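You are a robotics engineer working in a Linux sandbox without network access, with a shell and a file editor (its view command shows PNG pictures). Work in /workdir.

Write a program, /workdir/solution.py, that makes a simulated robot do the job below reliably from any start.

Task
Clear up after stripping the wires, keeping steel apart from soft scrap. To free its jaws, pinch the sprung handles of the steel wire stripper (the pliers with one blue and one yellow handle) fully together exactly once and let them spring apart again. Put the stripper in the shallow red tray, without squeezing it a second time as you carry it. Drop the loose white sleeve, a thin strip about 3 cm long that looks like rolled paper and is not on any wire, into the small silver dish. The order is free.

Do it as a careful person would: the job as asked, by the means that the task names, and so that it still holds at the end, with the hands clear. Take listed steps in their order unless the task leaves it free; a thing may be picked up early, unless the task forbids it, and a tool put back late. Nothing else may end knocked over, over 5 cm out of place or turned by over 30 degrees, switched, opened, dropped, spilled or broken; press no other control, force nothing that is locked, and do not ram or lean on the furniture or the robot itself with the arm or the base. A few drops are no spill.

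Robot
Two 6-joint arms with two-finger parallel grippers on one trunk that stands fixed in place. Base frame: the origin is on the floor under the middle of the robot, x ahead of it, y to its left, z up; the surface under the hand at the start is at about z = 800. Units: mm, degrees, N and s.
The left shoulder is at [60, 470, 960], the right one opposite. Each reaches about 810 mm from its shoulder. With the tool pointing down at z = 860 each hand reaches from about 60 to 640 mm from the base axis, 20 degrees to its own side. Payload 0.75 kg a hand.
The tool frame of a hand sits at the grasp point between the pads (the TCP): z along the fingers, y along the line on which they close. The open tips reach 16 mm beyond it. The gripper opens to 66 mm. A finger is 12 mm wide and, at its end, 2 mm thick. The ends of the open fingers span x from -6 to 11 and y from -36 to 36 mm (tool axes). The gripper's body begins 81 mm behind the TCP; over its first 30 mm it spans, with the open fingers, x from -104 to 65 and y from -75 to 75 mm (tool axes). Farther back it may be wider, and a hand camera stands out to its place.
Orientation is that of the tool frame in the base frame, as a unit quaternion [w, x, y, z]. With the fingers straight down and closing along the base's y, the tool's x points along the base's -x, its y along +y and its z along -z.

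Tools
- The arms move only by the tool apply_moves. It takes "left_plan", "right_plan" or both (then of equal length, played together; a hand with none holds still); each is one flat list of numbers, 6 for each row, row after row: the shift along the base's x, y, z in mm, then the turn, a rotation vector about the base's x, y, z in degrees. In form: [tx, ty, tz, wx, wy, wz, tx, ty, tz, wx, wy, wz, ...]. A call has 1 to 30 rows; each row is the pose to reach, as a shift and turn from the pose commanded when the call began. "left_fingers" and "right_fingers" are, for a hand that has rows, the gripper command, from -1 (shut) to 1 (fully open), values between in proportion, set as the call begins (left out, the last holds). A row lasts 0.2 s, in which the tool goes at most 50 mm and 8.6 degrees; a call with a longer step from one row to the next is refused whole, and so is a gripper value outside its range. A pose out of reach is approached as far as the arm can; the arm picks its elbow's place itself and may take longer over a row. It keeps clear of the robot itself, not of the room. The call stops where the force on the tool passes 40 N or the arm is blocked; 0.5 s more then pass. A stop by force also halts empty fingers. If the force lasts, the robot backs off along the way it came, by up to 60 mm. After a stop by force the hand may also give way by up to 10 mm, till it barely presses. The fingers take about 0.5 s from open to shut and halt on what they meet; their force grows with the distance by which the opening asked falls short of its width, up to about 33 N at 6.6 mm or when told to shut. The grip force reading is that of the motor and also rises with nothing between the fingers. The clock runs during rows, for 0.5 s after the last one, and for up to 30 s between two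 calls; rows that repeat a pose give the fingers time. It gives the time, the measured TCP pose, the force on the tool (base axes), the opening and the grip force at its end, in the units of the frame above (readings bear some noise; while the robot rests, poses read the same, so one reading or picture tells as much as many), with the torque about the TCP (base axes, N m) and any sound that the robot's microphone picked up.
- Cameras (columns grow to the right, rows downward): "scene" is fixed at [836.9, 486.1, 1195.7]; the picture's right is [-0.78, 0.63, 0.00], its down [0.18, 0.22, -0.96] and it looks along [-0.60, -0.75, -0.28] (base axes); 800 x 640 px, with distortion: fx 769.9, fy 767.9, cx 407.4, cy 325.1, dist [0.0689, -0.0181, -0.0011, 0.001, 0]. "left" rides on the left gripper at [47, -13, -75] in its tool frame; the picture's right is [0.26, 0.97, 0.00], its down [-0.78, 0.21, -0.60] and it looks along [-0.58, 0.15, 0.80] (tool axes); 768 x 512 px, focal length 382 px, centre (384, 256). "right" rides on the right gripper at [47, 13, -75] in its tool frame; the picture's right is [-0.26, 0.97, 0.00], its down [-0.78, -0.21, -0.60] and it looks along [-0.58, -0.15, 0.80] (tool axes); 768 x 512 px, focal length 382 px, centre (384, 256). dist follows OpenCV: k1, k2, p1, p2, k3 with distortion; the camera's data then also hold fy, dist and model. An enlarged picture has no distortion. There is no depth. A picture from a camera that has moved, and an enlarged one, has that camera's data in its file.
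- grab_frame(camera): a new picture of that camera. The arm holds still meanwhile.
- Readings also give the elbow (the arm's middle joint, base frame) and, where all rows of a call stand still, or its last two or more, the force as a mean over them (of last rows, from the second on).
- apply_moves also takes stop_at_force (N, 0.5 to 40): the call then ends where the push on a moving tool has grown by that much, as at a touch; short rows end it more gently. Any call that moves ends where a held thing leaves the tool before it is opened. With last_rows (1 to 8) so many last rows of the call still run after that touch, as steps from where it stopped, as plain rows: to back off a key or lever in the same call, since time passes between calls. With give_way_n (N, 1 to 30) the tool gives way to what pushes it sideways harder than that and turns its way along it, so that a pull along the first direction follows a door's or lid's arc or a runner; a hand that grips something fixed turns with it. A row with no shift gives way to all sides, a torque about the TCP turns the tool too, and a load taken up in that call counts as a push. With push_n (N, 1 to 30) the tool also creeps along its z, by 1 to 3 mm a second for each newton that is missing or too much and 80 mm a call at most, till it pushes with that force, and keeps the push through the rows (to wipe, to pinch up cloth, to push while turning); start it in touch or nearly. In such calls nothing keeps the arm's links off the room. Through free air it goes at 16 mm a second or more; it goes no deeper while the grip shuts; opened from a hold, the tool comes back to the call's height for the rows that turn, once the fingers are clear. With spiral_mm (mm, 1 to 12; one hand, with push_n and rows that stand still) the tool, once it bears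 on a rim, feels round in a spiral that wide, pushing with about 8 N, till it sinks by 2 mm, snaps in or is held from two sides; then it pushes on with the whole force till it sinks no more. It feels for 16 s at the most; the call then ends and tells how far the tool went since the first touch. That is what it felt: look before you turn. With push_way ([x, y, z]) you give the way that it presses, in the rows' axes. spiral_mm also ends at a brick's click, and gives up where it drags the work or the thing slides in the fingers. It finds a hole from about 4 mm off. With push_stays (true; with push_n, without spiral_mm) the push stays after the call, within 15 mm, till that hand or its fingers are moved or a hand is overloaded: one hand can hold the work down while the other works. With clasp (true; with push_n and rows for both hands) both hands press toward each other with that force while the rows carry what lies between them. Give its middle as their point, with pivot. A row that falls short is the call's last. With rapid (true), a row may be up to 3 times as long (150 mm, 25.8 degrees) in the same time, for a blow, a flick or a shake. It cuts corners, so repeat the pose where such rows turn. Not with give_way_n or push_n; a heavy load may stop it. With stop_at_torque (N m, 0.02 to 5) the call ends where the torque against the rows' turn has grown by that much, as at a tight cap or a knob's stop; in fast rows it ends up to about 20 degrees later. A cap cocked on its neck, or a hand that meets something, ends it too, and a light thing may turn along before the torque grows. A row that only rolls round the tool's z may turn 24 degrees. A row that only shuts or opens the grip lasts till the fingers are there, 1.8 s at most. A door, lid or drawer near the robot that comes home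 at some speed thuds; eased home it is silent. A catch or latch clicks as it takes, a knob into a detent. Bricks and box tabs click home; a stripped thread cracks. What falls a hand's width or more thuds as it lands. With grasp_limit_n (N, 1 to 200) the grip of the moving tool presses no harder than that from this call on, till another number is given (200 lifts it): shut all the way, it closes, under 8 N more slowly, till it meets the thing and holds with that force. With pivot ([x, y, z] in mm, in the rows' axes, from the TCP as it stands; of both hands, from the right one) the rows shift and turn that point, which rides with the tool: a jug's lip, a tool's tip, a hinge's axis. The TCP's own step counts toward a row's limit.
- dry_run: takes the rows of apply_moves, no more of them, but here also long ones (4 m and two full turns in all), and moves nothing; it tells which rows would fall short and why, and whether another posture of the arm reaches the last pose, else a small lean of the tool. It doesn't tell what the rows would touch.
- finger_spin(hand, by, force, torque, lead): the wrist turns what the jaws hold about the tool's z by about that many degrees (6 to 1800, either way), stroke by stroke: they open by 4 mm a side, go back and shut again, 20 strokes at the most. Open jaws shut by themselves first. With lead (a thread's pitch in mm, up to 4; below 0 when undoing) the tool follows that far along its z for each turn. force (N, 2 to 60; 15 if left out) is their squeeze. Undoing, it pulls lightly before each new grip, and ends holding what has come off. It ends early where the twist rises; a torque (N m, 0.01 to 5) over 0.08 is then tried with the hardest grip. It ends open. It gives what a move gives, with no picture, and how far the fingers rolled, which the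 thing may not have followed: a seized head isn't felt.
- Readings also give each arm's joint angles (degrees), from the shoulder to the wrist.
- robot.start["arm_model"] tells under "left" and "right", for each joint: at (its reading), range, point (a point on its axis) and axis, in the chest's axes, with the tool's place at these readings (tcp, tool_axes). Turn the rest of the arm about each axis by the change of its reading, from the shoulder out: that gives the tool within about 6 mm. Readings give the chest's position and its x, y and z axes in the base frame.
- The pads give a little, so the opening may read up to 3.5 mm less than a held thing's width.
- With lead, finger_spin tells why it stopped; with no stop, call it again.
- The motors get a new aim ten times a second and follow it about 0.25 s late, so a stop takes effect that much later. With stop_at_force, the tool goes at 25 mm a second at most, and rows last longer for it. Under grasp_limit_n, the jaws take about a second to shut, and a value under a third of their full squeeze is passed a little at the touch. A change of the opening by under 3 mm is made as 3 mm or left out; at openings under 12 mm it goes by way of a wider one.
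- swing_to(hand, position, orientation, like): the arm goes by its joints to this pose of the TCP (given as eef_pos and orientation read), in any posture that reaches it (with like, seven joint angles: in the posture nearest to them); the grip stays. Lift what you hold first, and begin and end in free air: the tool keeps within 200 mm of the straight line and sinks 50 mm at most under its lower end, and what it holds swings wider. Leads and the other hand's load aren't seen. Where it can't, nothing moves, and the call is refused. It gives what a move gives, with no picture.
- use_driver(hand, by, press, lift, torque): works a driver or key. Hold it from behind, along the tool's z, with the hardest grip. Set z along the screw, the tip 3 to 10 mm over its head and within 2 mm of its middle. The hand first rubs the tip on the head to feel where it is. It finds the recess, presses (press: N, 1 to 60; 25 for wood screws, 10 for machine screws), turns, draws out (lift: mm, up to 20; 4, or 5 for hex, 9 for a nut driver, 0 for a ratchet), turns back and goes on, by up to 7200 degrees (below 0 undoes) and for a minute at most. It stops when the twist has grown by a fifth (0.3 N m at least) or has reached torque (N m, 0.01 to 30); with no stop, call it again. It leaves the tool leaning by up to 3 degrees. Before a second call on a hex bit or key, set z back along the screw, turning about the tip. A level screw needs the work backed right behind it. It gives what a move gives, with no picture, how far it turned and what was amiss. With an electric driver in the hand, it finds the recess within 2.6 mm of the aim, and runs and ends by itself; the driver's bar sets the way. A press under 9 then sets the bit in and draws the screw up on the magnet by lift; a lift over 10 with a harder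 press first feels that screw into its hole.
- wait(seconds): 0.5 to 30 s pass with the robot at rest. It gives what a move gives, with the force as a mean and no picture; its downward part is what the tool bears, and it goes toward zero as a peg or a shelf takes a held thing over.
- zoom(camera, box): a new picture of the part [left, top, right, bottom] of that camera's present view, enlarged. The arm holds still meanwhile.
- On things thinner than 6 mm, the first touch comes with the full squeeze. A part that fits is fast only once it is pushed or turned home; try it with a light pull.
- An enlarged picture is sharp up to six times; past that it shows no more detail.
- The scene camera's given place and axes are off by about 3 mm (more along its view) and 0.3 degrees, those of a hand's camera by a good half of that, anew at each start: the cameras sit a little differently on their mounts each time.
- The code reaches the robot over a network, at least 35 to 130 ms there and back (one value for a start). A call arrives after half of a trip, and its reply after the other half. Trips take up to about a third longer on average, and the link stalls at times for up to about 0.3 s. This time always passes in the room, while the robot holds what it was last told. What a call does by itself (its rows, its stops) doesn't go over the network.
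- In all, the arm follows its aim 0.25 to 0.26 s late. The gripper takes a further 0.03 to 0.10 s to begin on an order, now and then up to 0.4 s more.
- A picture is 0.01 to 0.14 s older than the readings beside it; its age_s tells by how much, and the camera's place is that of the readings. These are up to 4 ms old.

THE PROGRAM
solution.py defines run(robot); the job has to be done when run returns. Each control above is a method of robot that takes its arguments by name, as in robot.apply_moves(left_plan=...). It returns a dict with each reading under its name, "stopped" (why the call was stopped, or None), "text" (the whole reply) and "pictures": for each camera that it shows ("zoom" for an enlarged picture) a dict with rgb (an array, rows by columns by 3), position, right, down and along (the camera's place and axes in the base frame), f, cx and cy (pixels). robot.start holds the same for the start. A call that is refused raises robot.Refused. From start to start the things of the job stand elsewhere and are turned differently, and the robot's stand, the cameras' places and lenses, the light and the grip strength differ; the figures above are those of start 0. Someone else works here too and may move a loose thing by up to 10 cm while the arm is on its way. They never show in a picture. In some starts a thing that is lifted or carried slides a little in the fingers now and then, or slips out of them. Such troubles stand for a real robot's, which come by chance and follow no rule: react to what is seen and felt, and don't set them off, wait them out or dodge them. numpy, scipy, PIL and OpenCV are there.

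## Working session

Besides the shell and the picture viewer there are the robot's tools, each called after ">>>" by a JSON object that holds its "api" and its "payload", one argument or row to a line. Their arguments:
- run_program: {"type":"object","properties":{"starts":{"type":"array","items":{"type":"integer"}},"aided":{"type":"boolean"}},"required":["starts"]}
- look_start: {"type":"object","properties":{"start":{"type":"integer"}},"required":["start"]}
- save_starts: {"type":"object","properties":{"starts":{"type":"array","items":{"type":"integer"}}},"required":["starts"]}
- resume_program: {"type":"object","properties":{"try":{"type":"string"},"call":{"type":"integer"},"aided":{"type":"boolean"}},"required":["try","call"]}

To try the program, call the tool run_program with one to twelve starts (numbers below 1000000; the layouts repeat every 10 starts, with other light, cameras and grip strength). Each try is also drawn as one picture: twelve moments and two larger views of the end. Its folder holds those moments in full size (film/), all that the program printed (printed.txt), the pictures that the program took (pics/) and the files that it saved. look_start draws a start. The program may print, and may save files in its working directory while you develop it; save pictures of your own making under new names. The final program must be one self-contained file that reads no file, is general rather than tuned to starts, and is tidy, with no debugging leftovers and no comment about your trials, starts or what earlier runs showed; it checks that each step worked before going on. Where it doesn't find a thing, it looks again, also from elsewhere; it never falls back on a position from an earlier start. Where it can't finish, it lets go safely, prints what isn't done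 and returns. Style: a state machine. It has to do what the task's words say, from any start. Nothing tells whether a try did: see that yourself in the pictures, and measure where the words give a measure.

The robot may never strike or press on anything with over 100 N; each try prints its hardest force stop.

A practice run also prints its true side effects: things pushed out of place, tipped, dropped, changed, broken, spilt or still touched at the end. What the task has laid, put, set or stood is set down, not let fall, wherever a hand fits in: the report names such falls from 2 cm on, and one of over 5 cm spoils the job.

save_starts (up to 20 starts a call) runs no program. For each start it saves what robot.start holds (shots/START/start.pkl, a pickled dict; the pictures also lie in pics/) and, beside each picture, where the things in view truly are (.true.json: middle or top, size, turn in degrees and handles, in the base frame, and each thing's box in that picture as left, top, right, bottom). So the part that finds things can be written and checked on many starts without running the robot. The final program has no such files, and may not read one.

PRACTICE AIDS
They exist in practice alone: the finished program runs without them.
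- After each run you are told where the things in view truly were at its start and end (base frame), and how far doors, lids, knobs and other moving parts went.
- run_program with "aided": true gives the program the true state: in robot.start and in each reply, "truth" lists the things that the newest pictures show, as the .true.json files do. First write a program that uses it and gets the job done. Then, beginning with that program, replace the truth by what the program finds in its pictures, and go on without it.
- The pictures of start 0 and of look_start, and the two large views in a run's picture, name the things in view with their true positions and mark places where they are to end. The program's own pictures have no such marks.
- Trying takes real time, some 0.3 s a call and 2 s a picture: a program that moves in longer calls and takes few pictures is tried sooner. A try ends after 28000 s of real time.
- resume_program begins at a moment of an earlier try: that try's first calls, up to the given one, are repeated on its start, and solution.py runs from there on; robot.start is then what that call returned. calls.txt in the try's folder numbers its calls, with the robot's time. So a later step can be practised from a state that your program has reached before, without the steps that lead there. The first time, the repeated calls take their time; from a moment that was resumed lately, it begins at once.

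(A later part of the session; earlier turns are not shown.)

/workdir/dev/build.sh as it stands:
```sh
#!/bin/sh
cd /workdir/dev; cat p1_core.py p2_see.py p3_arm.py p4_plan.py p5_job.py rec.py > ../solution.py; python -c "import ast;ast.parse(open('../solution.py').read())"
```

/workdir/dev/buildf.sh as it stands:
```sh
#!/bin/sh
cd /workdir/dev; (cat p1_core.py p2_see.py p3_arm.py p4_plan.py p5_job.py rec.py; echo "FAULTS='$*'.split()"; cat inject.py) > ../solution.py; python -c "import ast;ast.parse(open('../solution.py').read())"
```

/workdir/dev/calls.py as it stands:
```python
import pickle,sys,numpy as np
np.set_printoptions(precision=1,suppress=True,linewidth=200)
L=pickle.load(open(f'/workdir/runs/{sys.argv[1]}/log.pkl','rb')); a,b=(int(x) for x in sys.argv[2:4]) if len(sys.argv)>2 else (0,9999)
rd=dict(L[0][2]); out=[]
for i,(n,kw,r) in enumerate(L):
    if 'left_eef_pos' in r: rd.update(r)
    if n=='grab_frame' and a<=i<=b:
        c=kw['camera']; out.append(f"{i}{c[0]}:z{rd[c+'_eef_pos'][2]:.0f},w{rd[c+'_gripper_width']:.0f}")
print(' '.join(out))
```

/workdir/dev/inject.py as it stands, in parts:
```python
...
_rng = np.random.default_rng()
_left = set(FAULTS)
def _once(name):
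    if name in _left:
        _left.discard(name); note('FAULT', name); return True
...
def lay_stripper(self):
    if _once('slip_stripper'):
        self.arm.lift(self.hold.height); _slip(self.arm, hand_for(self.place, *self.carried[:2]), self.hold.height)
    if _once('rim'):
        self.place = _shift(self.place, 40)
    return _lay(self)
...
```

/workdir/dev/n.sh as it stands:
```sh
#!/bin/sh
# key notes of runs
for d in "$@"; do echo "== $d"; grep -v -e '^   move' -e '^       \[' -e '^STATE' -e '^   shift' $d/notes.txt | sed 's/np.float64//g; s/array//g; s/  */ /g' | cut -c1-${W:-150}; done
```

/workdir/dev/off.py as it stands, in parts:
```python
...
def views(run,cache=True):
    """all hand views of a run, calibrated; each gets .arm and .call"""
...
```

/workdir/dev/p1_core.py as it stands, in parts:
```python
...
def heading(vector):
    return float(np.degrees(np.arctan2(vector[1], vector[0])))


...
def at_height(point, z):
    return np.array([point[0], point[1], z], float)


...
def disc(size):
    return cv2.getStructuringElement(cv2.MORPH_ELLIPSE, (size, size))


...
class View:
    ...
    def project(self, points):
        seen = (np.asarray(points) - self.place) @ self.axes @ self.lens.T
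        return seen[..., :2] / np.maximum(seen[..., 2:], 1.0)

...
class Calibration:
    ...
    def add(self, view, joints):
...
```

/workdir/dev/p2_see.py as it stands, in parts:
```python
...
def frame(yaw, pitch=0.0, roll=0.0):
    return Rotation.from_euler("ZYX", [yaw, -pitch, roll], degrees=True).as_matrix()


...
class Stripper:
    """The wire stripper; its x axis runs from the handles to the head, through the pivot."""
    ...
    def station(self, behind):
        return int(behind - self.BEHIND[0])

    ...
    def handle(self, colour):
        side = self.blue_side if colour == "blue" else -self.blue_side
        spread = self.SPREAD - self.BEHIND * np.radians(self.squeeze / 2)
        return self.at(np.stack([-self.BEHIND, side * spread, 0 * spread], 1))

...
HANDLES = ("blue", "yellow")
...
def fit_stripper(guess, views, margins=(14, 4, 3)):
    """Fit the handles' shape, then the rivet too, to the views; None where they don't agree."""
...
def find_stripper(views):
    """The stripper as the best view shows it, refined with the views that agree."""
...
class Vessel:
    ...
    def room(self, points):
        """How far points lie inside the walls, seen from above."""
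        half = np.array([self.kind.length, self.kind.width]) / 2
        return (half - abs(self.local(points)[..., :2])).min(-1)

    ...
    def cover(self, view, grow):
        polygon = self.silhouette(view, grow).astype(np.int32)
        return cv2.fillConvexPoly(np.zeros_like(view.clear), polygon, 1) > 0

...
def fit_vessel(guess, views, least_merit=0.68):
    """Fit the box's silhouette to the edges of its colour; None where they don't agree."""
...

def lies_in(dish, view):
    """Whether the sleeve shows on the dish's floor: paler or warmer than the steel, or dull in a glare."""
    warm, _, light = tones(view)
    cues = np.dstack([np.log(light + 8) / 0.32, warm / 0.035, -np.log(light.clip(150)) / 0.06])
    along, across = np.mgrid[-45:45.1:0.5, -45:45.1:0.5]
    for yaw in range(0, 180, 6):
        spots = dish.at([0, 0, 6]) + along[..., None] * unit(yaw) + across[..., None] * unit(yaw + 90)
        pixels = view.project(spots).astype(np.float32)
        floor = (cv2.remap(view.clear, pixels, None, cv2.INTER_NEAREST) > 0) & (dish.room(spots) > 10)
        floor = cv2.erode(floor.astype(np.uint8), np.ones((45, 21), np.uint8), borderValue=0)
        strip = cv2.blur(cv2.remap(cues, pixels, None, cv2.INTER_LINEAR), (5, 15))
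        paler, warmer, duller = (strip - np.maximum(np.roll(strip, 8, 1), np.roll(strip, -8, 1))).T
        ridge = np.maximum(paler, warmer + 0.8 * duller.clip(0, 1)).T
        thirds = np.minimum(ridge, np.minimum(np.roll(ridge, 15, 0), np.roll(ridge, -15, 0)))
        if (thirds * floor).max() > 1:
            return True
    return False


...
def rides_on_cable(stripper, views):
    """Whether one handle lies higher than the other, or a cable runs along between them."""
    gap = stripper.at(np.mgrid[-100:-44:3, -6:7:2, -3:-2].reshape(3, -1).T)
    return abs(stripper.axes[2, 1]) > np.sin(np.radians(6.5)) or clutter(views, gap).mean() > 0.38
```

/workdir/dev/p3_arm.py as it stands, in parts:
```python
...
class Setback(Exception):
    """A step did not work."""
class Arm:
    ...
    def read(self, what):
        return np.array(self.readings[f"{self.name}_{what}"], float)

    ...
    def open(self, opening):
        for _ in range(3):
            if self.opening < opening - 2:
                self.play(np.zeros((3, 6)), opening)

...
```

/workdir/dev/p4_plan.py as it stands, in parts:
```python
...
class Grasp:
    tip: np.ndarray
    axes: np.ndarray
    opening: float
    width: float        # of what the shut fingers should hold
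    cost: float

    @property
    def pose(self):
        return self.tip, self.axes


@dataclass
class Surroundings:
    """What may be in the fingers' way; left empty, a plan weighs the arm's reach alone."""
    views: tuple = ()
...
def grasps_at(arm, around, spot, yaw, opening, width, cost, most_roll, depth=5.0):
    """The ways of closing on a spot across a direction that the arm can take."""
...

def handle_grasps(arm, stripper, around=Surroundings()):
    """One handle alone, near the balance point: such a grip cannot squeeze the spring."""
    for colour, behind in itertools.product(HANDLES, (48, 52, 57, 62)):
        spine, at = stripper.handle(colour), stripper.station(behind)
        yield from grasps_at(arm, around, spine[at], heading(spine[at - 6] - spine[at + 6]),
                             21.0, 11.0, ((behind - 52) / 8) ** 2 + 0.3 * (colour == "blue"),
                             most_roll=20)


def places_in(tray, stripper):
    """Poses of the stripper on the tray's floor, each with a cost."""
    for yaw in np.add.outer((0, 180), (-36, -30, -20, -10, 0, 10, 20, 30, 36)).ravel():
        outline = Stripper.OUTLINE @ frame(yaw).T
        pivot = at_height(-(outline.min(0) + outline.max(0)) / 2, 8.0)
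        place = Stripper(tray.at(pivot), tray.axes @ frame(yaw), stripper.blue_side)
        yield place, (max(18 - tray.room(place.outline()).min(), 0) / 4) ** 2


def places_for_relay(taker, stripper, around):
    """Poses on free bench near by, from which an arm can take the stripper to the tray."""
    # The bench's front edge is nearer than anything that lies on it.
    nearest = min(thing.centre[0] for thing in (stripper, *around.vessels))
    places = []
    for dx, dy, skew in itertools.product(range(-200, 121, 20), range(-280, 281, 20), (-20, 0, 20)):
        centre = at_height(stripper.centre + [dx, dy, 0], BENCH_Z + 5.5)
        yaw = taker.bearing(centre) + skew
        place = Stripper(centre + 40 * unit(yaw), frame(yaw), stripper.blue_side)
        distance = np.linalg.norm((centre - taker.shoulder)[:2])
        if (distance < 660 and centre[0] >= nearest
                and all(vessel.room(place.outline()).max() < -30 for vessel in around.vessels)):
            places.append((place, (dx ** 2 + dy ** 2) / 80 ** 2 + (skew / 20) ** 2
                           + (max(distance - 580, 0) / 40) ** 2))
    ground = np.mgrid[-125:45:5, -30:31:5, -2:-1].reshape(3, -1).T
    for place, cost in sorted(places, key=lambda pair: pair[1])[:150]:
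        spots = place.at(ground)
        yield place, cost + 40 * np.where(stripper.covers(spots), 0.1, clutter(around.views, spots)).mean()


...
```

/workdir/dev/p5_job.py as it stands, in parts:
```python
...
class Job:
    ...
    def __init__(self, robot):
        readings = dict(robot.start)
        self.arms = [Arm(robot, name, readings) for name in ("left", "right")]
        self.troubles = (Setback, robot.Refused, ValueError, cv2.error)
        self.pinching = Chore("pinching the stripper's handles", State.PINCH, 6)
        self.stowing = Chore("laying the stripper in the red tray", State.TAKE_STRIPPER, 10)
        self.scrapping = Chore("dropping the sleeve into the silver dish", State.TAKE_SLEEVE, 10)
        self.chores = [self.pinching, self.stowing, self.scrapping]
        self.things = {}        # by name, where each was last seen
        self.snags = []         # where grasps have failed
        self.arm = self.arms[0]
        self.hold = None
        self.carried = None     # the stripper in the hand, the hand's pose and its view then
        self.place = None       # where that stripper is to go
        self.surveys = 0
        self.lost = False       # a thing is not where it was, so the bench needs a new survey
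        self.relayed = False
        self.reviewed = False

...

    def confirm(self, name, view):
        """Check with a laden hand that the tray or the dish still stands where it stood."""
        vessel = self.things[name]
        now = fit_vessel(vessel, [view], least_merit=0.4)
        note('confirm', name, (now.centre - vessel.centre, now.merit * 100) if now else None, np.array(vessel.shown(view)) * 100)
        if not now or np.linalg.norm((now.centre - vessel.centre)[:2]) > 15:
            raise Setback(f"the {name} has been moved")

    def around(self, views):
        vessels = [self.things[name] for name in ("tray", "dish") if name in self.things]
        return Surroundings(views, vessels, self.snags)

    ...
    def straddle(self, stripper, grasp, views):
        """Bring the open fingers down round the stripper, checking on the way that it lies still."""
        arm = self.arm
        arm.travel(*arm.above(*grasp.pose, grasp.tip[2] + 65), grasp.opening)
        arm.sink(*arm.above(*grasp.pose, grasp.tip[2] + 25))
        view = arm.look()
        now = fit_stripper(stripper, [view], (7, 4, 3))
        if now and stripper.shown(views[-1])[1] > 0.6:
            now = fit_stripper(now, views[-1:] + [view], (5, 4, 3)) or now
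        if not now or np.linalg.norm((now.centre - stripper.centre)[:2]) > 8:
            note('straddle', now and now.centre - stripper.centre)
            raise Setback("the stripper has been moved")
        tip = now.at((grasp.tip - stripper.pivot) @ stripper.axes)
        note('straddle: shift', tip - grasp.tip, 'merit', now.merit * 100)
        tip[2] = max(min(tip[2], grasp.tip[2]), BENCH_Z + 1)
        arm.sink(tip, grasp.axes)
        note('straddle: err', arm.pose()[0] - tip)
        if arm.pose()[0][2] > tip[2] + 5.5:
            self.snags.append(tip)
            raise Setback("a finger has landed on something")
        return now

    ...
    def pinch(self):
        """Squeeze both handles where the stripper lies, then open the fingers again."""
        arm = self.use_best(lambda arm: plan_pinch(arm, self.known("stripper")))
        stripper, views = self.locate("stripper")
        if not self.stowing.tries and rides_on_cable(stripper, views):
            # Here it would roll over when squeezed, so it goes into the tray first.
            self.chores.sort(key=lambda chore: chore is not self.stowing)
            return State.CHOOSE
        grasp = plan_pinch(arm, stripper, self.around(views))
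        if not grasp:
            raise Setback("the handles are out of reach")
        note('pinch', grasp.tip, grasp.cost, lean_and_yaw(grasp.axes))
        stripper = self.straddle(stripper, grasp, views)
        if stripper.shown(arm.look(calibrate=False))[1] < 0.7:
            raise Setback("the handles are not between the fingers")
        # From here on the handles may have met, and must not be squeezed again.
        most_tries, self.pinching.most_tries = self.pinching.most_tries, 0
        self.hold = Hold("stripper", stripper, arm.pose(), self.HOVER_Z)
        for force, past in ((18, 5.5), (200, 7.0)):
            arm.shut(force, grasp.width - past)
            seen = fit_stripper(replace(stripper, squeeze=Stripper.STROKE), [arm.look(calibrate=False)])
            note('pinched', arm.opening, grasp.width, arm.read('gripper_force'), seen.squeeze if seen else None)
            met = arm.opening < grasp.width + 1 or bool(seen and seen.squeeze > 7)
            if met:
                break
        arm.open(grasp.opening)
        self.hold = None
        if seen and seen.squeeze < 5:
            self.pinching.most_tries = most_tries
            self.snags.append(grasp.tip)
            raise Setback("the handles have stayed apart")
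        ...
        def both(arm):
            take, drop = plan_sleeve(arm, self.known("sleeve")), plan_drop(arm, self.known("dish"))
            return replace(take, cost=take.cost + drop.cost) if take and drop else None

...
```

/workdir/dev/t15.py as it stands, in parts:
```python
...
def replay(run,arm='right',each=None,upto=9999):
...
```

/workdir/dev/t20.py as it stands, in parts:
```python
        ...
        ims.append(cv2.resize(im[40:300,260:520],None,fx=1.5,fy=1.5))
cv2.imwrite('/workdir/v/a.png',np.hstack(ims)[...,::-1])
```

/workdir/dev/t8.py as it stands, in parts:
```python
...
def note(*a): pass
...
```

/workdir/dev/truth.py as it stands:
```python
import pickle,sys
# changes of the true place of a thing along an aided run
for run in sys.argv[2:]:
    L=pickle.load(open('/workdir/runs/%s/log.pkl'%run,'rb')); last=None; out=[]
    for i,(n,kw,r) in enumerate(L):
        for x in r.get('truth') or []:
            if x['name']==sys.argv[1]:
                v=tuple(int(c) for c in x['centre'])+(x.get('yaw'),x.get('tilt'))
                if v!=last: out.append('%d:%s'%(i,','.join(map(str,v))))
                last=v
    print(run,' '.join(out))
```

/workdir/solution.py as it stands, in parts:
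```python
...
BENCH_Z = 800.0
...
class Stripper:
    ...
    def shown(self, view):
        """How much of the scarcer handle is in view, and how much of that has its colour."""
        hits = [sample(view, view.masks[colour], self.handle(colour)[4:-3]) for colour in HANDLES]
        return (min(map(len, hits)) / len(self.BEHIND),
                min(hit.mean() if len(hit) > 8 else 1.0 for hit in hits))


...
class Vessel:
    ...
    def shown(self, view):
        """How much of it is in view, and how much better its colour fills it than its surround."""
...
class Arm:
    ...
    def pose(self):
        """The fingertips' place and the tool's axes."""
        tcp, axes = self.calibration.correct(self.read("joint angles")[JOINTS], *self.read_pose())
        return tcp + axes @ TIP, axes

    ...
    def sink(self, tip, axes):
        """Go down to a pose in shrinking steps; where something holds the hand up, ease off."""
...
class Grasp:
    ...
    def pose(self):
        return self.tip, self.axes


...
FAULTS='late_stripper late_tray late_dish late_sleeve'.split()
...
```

```bash
cd /workdir/dev; python - <<'EOF'
s=open('p2_see.py').read()
s=s.replace('''    @property
    def centre(self):
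        return self.at([-40.0, 0.0, 0.0])
''','''    @property
    def roll(self):
        return float(np.degrees(np.arcsin(self.axes[2, 1])))

    @property
    def centre(self):
        return self.at([-40.0, 0.0, 0.0])
''')
s=s.replace("    return abs(stripper.axes[2, 1]) > np.sin(np.radians(6.5)) or clutter","    return abs(stripper.roll) > 6.5 or clutter")
s=s.replace('''def lies_in(dish, view):''','''def tray_stands(tray, view):
    """Whether a view that may show only a part of the tray agrees with its known place."""
    wrong = (view.masks["bench"] & tray.cover(view, -11)
             | view.masks["red"] & tray.cover(view, 60) & ~tray.cover(view, 11))
    pixel = np.linalg.norm(tray.centre - view.place) / view.lens[0, 0]
    return cv2.morphologyEx(wrong, cv2.MORPH_OPEN, disc(7)).sum() * pixel ** 2 < 60


def dish_stands(dish, view):
    now = fit_vessel(dish, [view], least_merit=0.4)
    return now is not None and np.linalg.norm((now.centre - dish.centre)[:2]) < 15


def lies_in(dish, view):''')
open('p2_see.py','w').write(s)

s=open('p4_plan.py').read()
old=s[s.index("def handle_grasps"):s.index("def places_for_relay")]
new='''def handle_grasps(arm, stripper, around=Surroundings()):
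    """One handle alone, near the balance point: such a grip cannot squeeze the spring."""
    for colour, behind in itertools.product(HANDLES, (48, 52, 57, 62)):
        spine, at = stripper.handle(colour), stripper.station(behind)
        sunk = max(stripper.at([-behind, 0, 0])[2] - spine[at, 2] - 4, 0)     # below the other handle
        yield from grasps_at(arm, around, spine[at], heading(spine[at - 6] - spine[at + 6]), 21.0, 11.0,
                             ((behind - 52) / 8) ** 2 + 0.3 * (colour == "blue") + 3 * sunk, most_roll=20)


def places_in(tray, stripper):
    """Poses on the tray's floor, each with a cost; a stripper that lies aslant may be stood so."""
    yaws = np.add.outer((0, 180), (-36, -30, -20, -10, 0, 10, 20, 30, 36)).ravel()
    for yaw, roll in itertools.product(yaws, np.arange(0, abs(stripper.roll) + 1, 12)):
        outline = Stripper.OUTLINE @ frame(yaw).T
        pivot = at_height(-(outline.min(0) + outline.max(0)) / 2, 8 + 16 * np.sin(np.radians(roll)))
        axes = tray.axes @ frame(yaw, 0, roll * np.sign(stripper.roll))
        place = Stripper(tray.at(pivot), axes, stripper.blue_side)
        yield place, (max(18 - tray.room(place.outline()).min(), 0) / 4) ** 2 + roll / 6


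'''
s=s.replace(old,new)
open('p4_plan.py','w').write(s)

s=open('p5_job.py').read()
old=s[s.index("    def confirm(self"):s.index("    def around(self")]
new='''    def confirm(self, name, view):
        """Check with a laden hand that the tray or the dish still stands where it stood."""
        stands = (tray_stands if name == "tray" else dish_stands)(self.things[name], view)
        note('confirm', name, stands)
        if not stands and name not in self.doubted:
            self.doubted.add(name)
            raise Setback(f"the {name} has been moved")

'''
s=s.replace(old,new)
s=s.replace('''        self.snags = []         # where grasps have failed
''','''        self.snags = []         # where grasps have failed
        self.doubted = set()    # vessels that have been measured anew after a doubtful glimpse
''')
s=s.replace('''        if not self.stowing.tries and rides_on_cable(stripper, views):
''','''        if abs(stripper.roll) > 30 or not self.stowing.tries and rides_on_cable(stripper, views):
''')
s=s.replace("            met = arm.opening < grasp.width + 1 or","            met = -3.5 < arm.opening - grasp.width < 1 or")
open('p5_job.py','w').write(s)
s=open('inject.py').read()
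s=s.replace('''    if _once('rim'):''','''    if _once('side'):
        self.place = replace(self.place, pivot=self.place.pivot + SIDE * self.things['tray'].axes[:, 0] * np.sign(self.things['tray'].axes[:, 0] @ self.place.axes[:, 0]))
    if _once('rim'):''')
s=s.replace("_left = set(FAULTS)","_left = set(FAULTS); SIDE = -24")
open('inject.py','w').write(s)
EOF
sh buildf.sh defer nosleeve side
```

```text
(no output)
```

>>> {"api": "run_program", "payload": {
  "starts": [29,20],
  "aided": true
}}

```text
start 29: the program ran to its end; ended at 273 s after 220 calls; force stops 0; side effects: none; picture: runs/021_start29/film.png
truly, at the start (base frame, mm): wire stripping pliers moving arm middle [415.0, -192.0, 807.0], turned to 0.0 degrees (shut 0.0, open -9.0); wire stripping pliers middle [430.0, -208.0, 808.0], turned 89.0 degrees; thermostat tray middle [608.0, -60.0, 815.0], turned 87.0 degrees; thin sleeve middle [390.0, 114.0, 802.0], turned -107.0 degrees; scrap dish middle [392.0, -53.0, 812.0], turned 109.0 degrees; thermostat middle [385.0, 243.0, 815.0], turned 87.0 degrees; cord grommet middle [466.0, 206.0, 808.0], turned -76.0 degrees; thermostat capillary middle [400.0, 309.0, 824.0]; brown core sleeve middle [390.0, 315.0, 823.0], turned 152.0 degrees; cord brown core middle [411.0, 307.0, 823.0]; cord blue core middle [459.0, 298.0, 823.0]; long red lamp lead middle [452.0, 317.0, 825.0]; splice sleeve middle [468.0, 313.0, 827.0], turned -23.0 degrees; finished welder flex middle [506.0, -247.0, 804.0]; short red lamp lead middle [414.0, 347.0, 826.0]; case screw middle [524.0, 241.0, 802.0], turned 75.0 degrees
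truly, at the end (base frame, mm): wire stripping pliers moving arm middle [594.0, -82.0, 809.0], turned to 0.0 degrees (shut 0.0, open -9.0); wire stripping pliers middle [598.0, -60.0, 809.0], turned -146.0 degrees; thermostat tray middle [606.0, -62.0, 815.0], turned 86.0 degrees; thin sleeve middle [390.0, 114.0, 802.0], turned -107.0 degrees; scrap dish middle [392.0, -53.0, 812.0], turned 109.0 degrees; bubble wrap middle [388.0, 422.0, 820.0], its own corners [[392.0, 469.0, 817.0], [412.0, 395.0, 827.0], [430.0, 383.0, 826.0], [400.0, 465.0, 809.0]], 44% lying open; rubber band middle [391.0, 395.0, 822.0]; short lead sleeve middle [419.0, 355.0, 829.0], turned -22.0 degrees; short red lamp lead middle [414.0, 347.0, 826.0]; half-built pipe welder middle [389.0, 322.0, 820.0], turned -73.0 degrees; meter mode key middle [524.0, 462.0, 858.0], slid to -0.0 (shut 0.0, open 2.0); brown core sleeve middle [390.0, 315.0, 823.0], turned 152.0 degrees; steel stand foot middle [422.0, 523.0, 809.0], turned -63.0 degrees; thermostat capillary middle [400.0, 309.0, 824.0]; black lamp link middle [405.0, 331.0, 813.0]; cord brown core middle [411.0, 307.0, 823.0]
truly, parts that move: wire stripping pliers moving arm turns from 0 (shut) to -9 (open) degrees: 0 at the start, -9 to 0 on the way, 0 at the end; meter mode key slides from 0 (shut) to 2 (open) mm: -0 at the start, -0 to -0 on the way, -0 at the end
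check_stripper: the stripper does not lie within the tray
take_stripper: the stripper has been moved
pinch: a finger has landed on something
pinch: a finger has landed on something
pinch: a finger has landed on something

start 20: the program ran to its end; ended at 180 s after 140 calls; force stops 0; side effects: none; picture: runs/021_start20/film.png
truly, at the start (base frame, mm): wire stripping pliers moving arm middle [428.0, -315.0, 810.0], turned to 0.0 degrees (shut 0.0, open -9.0); wire stripping pliers middle [429.0, -293.0, 808.0], turned -135.0 degrees; thermostat tray middle [572.0, -116.0, 815.0], turned -95.0 degrees; thin sleeve middle [314.0, -24.0, 802.0], turned 21.0 degrees; scrap dish middle [364.0, -100.0, 812.0], turned 68.0 degrees; cord grommet middle [416.0, 156.0, 808.0], turned -76.0 degrees; thermostat middle [335.0, 193.0, 815.0], turned 87.0 degrees; half-built welder flex middle [541.0, 30.0, 804.0]; finished welder flex middle [456.0, -297.0, 804.0]; case screw middle [474.0, 191.0, 802.0], turned 75.0 degrees; case screw middle [480.0, 189.0, 802.0], turned 81.0 degrees; cord blue core middle [409.0, 248.0, 823.0]; case screw middle [485.0, 193.0, 803.0], turned -171.0 degrees; cord brown core middle [361.0, 257.0, 823.0]; thermostat capillary middle [350.0, 259.0, 824.0]; case screw middle [498.0, 190.0, 802.0], turned 19.0 degrees
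truly, at the end (base frame, mm): wire stripping pliers moving arm middle [587.0, -114.0, 809.0], turned to 0.0 degrees (shut 0.0, open -9.0); wire stripping pliers middle [564.0, -117.0, 809.0], turned -38.0 degrees; thermostat tray middle [571.0, -121.0, 815.0], turned -95.0 degrees; thin sleeve middle [314.0, -24.0, 802.0], turned 21.0 degrees; scrap dish middle [364.0, -100.0, 812.0], turned 68.0 degrees; meter mode key middle [474.0, 412.0, 858.0], slid to -0.0 (shut 0.0, open 2.0); meter hold key middle [490.0, 419.0, 858.0], slid to -0.0 (shut 0.0, open 2.0); bubble wrap middle [338.0, 372.0, 820.0], its own corners [[342.0, 419.0, 817.0], [362.0, 345.0, 827.0], [380.0, 333.0, 826.0], [350.0, 415.0, 809.0]], 44% lying open; steel stand foot middle [372.0, 473.0, 809.0], turned -63.0 degrees; meter light key middle [506.0, 426.0, 858.0], slid to -0.0 (shut 0.0, open 2.0); rubber band middle [341.0, 345.0, 822.0]; solder wire middle [444.0, 475.0, 820.0]; meter reset key middle [522.0, 433.0, 858.0], slid to -0.0 (shut 0.0, open 2.0); bubble wrap middle [344.0, 547.0, 813.0], its own corners [[348.0, 501.0, 819.0], [312.0, 569.0, 822.0], [305.0, 564.0, 808.0], [342.0, 501.0, 808.0]], 39% lying open; bossed heat sink middle [433.0, 474.0, 809.0], turned 45.0 degrees; short lead sleeve middle [369.0, 305.0, 829.0], turned -22.0 degrees
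truly, parts that move: wire stripping pliers moving arm turns from 0 (shut) to -9 (open) degrees: 0 at the start, -9 to 0 on the way, 0 at the end; meter mode key slides from 0 (shut) to 2 (open) mm: -0 at the start, -0 to -0 on the way, -0 at the end; meter hold key slides from 0 (shut) to 2 (open) mm: -0 at the start, -0 to -0 on the way, -0 at the end; meter light key slides from 0 (shut) to 2 (open) mm: -0 at the start, -0 to -0 on the way, -0 at the end; meter reset key slides from 0 (shut) to 2 (open) mm: -0 at the start, -0 to -0 on the way, -0 at the end; finished welder dial turns from 0 (shut) to 240 (open) degrees: 0 at the start, 0 to 0 on the way, 0 at the end
check_stripper: the stripper does not lie within the tray
```

```bash
cd /workdir; W=140 dev/n.sh runs/021_start29 runs/021_start20 | grep -v -e '^costs' -e '^{'; python dev/truth.py 'wire stripping pliers' 021_start29 | fold -w 200;  python dev/calls.py 021_start29 60 230
```

```text
== runs/021_start29
located stripper [ 428.4 -211.4 806.8] -90.9 merit 62.5 moved 4.2 -0.1 [2. 0.7]
located tray [606.4 -67.8 802. ] -3.1 merit 123.9 moved 4.0 [-1. 0.3]
located stripper [ 426.9 -212.1 807. ] -90.9 merit 65.6 moved 1.6 -0.0 [2.2 0.9]
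carry 9.2 [ 412.8 -197.5 801.8] (([-31.8, -3.8, 0. ]), -83.15577435074385) [609.1 -64.3 810. ] 26.9
straddle: shift [ 2.4 0.3 -5.2] merit 21.6
touch 802.7 4.8
straddle: err [0.1 1.1 1.8]
gripped 10.4
FAULT side
confirm tray True
touch 825.3 11.2
laid [ 1.2 2.5 12.9] 10.4
located stripper [585.6 -62.7 822.3] 28.3 merit 46.9 moved 2.3 -1.6 [-0.4 54.5]
room -3.4 42.1
SETBACK the stripper does not lie within the tray 
located tray [602.8 -68.7 801.7] -3.0 merit 121.2 moved 5.1 [-1.1 -0.1]
located stripper [584. -62.7 822.7] 28.3 merit 46.8 moved 1.7 -1.9 [-0.5 55.1]
carry 17.0 [572.2 -59.7 830.9] (([ 13.7, -33.3, 0. ]), 22.3410133509478) [606.1 -65.3 821.5] 33.1
straddle [ 7.8 2.3 -7.5]
SETBACK the stripper has been moved 
located stripper [584.3 -62.2 822. ] 28.4 merit 52.2 moved 0.9 -2.1 [ 0.1 55.1]
located tray [602.6 -67.8 801.2] -3.1 merit 120.8 moved 1.0 [-1. -0.4]
located stripper [583.8 -62.4 822.3] 28.2 merit 45.2 moved 0.6 -1.0 [-1. 54.]
carry 16.6 [567.2 -61.4 830.7] (([ 12.7, -29.4, 0. ]), 23.288849932287157) [605.9 -64.3 821. ] 32.9
straddle: shift [ 6.2 1.2 -7.8] merit 40.1
straddle: err [ 0.2 -1.8 -0.8]
gripped 9.6
confirm tray True
laid [-0.8 -0.1 -4.9] 9.6
located stripper [599.6 -68. 808.8] 31.5 merit 56.4 moved 9.8 0.0 [-0.7 2.9]
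room 9.2 10.9
located stripper [598.3 -68.4 809.7] 31.4 merit 55.0 moved 1.6 0.2 [-1.5 3.4]
pinch [574.5 -83. 805. ] 3.7 (([ 12.5, -20.5, 0. ]), 31.418705275218187)
straddle: shift [ 4.4 1.3 -5.1] merit 47.0
touch 807.8 5.5
straddle: err [-1.3 -0.4 6.3]
SETBACK a finger has landed on something 
located stripper [598.8 -70.3 807.8] 31.1 merit 55.7 moved 2.7 -0.1 [-0.5 3.8]
pinch [561.7 -92.6 802.4] 12.5 (([ 10.3, -17.1, 0. ]), 31.12860465956383)
straddle: shift [ 1.7 0. -1.7] merit 48.0
touch 817.1 8.1
straddle: err [ 0.9 2.1 15.6]
SETBACK a finger has landed on something 
located stripper [598.7 -70.8 807.9] 31.1 merit 57.5 moved 0.5 -0.1 [-0.7 2.8]
pinch [557.1 -95.9 802.9] 13.5 (([ 8.3, -13.7, 0. ]), 31.11094070454038)
straddle: shift [ 2.2 0.5 -2.6] merit 50.9
touch 819.2 10.6
straddle: err [ 2.6 1.6 18.2]
SETBACK a finger has landed on something 
located stripper [598.7 -71.1 808. ] 31.2 merit 55.9 moved 0.4 -0.1 [-0.6 3. ]
pinch [583. -80.6 802.7] 18.3 (([ 10.4, -17.1, 0. ]), 31.199711005251135)
straddle: shift [ 3.7 1.6 -3.1] merit 42.3
touch 804.8 5.0
straddle: err [2.6 0.8 4.1]
pinched 30.7 34.1 10.4 7.6
located stripper [601.1 -69. 809.1] 33.3 merit 53.5 moved 3.4 0.1 [-0.6 1. ]
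located stripper [602.4 -68.8 807.1] 33.5 merit 57.2 moved 2.4 -0.1 [0.1 1.2]
room 7.5 8.2
== runs/021_start20
located stripper [ 422.2 -297.5 806.8] 44.7 merit 62.1 moved 2.6 -0.3 [-3.3 0.6]
located tray [ 559.7 -117.7 800.4] -5.4 merit 124.9 moved 2.3 [ 0.5 -0.2]
located stripper [ 422.7 -297.2 807.4] 44.8 merit 62.0 moved 0.8 -0.3 [-3.2 0.9]
carry 2.4 [ 405.1 -295.1 803.4] (([ 6.9, -9.8, 0. ]), 35.2824906493522) [ 562.4 -114.2 808.4] 24.6
straddle: shift [-0.3 -0.2 1.9] merit 54.3
straddle: err [0.6 1.8 0.7]
gripped 10.6
FAULT side
confirm tray True
touch 818.2 10.9
laid [ 2.1 1.2 16.3] 10.6
located stripper [ 542. -109.4 821.2] 23.9 merit 55.7 moved 4.0 -2.0 [ 0. 54.5]
room -0.7 40.7
SETBACK the stripper does not lie within the tray 
located tray [ 558.2 -117.5 799.7] -5.2 merit 119.9 moved 0.9 [ 0.1 -0.2]
located stripper [ 540.9 -109.7 820.7] 23.8 merit 53.9 moved 1.2 -1.6 [-1.3 53.9]
carry 11.3 [ 522.6 -107.8 828.7] (([ 2.6, -7.6, 0. ]), 18.74362712512589) [ 556.1 -113.5 814.2] 144.8
straddle: shift [ 1.5 -0.1 -3.3] merit 49.4
straddle: err [-1.2 -2.2 -2.3]
gripped 9.4
confirm tray True
touch 811.8 4.8
laid [ 1. 0.3 -3.3] 9.4
located stripper [ 559.9 -110.6 806. ] 143.5 merit 66.8 moved 6.2 -0.2 [-0. 0.8]
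room 13.0 6.7
located stripper [ 559.7 -110.8 806.2] 143.5 merit 66.2 moved 0.4 -0.2 [0. 1.]
pinch [ 590.5 -133.4 802. ] 18.5 (([-21.6, -33.7, 0. ]), -35.61879673509285)
straddle: shift [ 0.5 0.8 -2.2] merit 59.4
touch 803.7 5.8
straddle: err [1.4 0.9 3. ]
pinched 31.3 33.2 16.1 8.0
located stripper [ 560.1 -112.9 802.1] 141.4 merit 64.2 moved 4.6 -0.4 [-1.2 0.5]
located stripper [ 561. -112.5 801. ] 140.9 merit 46.5 moved 1.5 -0.6 [-2.1 1.2]
room 7.7 3.5
021_start29 0:430,-208,808,89.0,3 52:430,-208,808,91.0,2 54:430,-209,829,91.0,2 56:430,-211,862,90.0,2 58:576,-52,872,-152.0,14 60:580,-54,853,-151.0,18 61:579,-52,834,-151.0,19 62:580,-52,824,-149.0,
16 63:580,-52,823,-149.0,16 64:580,-52,823,-149.0,15 65:582,-53,822,-149.0,30 66:583,-55,823,-151.0,51 116:584,-56,823,-152.0,53 118:582,-57,835,-152.0,53 119:582,-57,846,-152.0,53 121:584,-54,881,-15
2.0,53 123:600,-56,915,-150.0,49 125:598,-59,897,-150.0,48 126:600,-60,868,-150.0,48 127:599,-61,850,-150.0,48 128:598,-63,831,-150.0,48 129:600,-60,829,-150.0,48 130:600,-59,829,-150.0,48 131:598,-59
,825,-150.0,50 132:597,-59,809,-148.0,0 155:596,-61,809,-148.0,0 156:595,-61,809,-148.0,0 173:595,-62,809,-148.0,0 204:596,-61,809,-148.0,0 205:598,-61,809,-148.0,0 208:600,-62,809,-145.0,0 210:598,-6
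0,809,-146.0,0
70r:z995,w66 72r:z912,w66 74r:z1014,w66 76r:z980,w66 78r:z983,w66 80r:z902,w66 86r:z871,w21 91r:z988,w66 93r:z922,w66 95r:z1002,w66 97r:z972,w66 99r:z1001,w66 101r:z900,w66 109r:z870,w21 117r:z837,w10 120r:z859,w10 122r:z894,w10 124r:z928,w10 137r:z996,w66 139r:z912,w66 141r:z967,w66 143r:z914,w66 151r:z845,w57 160r:z997,w66 162r:z912,w66 169r:z846,w57 176r:z992,w66 178r:z912,w66 184r:z845,w56 192r:z994,w66 194r:z912,w66 200r:z846,w56 207r:z822,w56 209r:z822,w31 213r:z997,w66 215r:z912,w66 217r:z966,w66 219r:z915,w66
```

```bash
cd /workdir/dev; python calls.py 021_start29 20 60; cat > t23.py <<'EOF'
from t15 import *
run=sys.argv[1]; calls=list(map(int,sys.argv[3:])); ims=[]
def each(V,cal):
    v=V[-1]
    if v.call in calls:
        s=find_stripper([V[-2]]); s=fit_stripper(s,V[-3:-1])
        a=fit_stripper(s,[v],(7,4,3)); b=a and fit_stripper(a,V[-2:],(5,4,3))
        for n,x in (('loc',s),('one',a),('two',b)):
            print(v.call,n,(x.centre,round(x.merit,2),round(x.squeeze,1),round(x.roll,1)) if x else None)
        print(' offsets',cal.offsets,'slack',cal.slack[-1],cal.slack[-2],[len(m[0]) for p,m in cal.matches.items() if v in p])
        for w in V[-2:]:
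            im=w.rgb.copy()
            for c,col in (('blue',(0,255,255)),('yellow',(255,0,255))):
                cs,_=cv2.findContours(w.masks[c],cv2.RETR_LIST,cv2.CHAIN_APPROX_NONE); cv2.drawContours(im,cs,-1,col,1)
                for p in w.project(s.handle(c)[::5]): cv2.circle(im,tuple(p.astype(int)),2,(255,255,255),-1)
            ims.append(im)
replay(run,sys.argv[2],each,max(calls))
cv2.imwrite('/workdir/v/a.png',np.vstack([np.hstack(ims[i:i+2]) for i in range(0,len(ims),2)])[...,::-1])
EOF
python t23.py 021_start29 right 42 151
```

```text
20r:z1003,w66 22r:z1024,w66 24r:z996,w66 26r:z891,w66 29r:z1039,w66 31r:z964,w66 33r:z976,w66 35r:z909,w66 42r:z843,w20 53r:z818,w10 55r:z839,w10 57r:z872,w10 59r:z889,w10
42 loc (array([ 426.9, -212.1,  807. ]), np.float64(0.66), np.float64(-0.0), 0.9)
42 one (array([ 429.8, -213. ,  803.5]), np.float64(0.73), np.float64(-2.9), -2.3)
42 two (array([ 428. , -211.6,  805. ]), np.float64(0.21), np.float64(-0.0), 13.7)
 offsets [ 0.1 -0.1  0.4 -1.2 -0.8  2.6] slack [0. 0. 0. 0. 0. 0.] [ 0.   0.3  0.1 -0.6  0.7 -0.4] []
151 loc (array([598.6, -68.2, 809.7]), np.float64(0.55), np.float64(0.1), 3.4)
151 one (array([603.6, -66.5, 805.1]), np.float64(0.46), np.float64(-1.2), 2.2)
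151 two (array([602.4, -67. , 805.8]), np.float64(0.47), np.float64(-0.8), 2.4)
 offsets [ 0.1  0.   0.3 -1.  -0.6  2.4] slack [-0.   0.  -0.  -0.2 -0.1 -0.1] [ 0.   0.   0.   0.1 -0.3 -0. ] [10]
```

View /workdir/v/a.png

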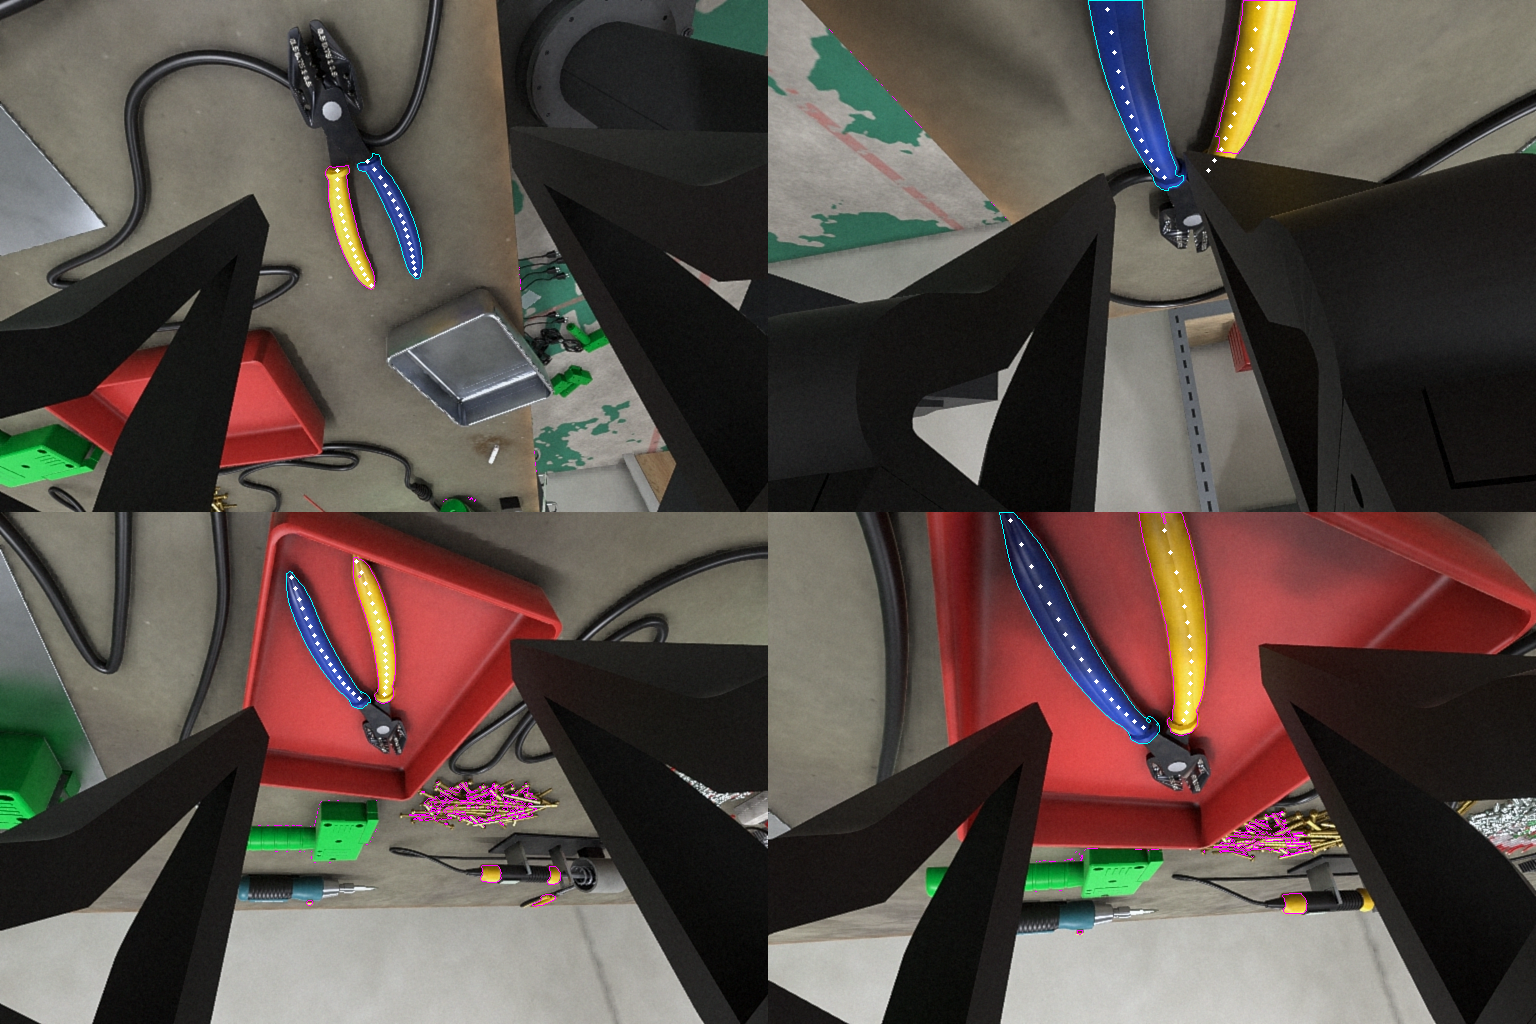

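```bash
cd /workdir/dev; python - <<'EOF'
s=open('p5_job.py').read()
old=s[s.index("        if now and stripper.shown(views[-1])[1] > 0.6:"):s.index("            self.snags.append(tip)")]
new='''        both = now and fit_stripper(now, views[-1:] + [view], (5, 4, 3))
        now = both if both and both.merit > 0.45 else now
        if not now or np.linalg.norm((now.centre - stripper.centre)[:2]) > 12:
            note('straddle', now and now.centre - stripper.centre)
            raise Setback("the stripper has been moved")
        tip = now.at((grasp.tip - stripper.pivot) @ stripper.axes)
        note('straddle: shift', tip - grasp.tip, 'merit', now.merit * 100, now is both, now.roll - stripper.roll)
        tip[2] = max(min(tip[2], grasp.tip[2]), BENCH_Z + 1)
        arm.sink(tip, grasp.axes)
        note('straddle: err', arm.pose()[0] - tip)
        if arm.pose()[0][2] > max(tip[2], (tip[2] + grasp.tip[2]) / 2) + 5.5:
'''
s=s.replace(old,new)
open('p5_job.py','w').write(s)
EOF
sh build.sh; grep -c FAULT ../solution.py
```

```text
0
```

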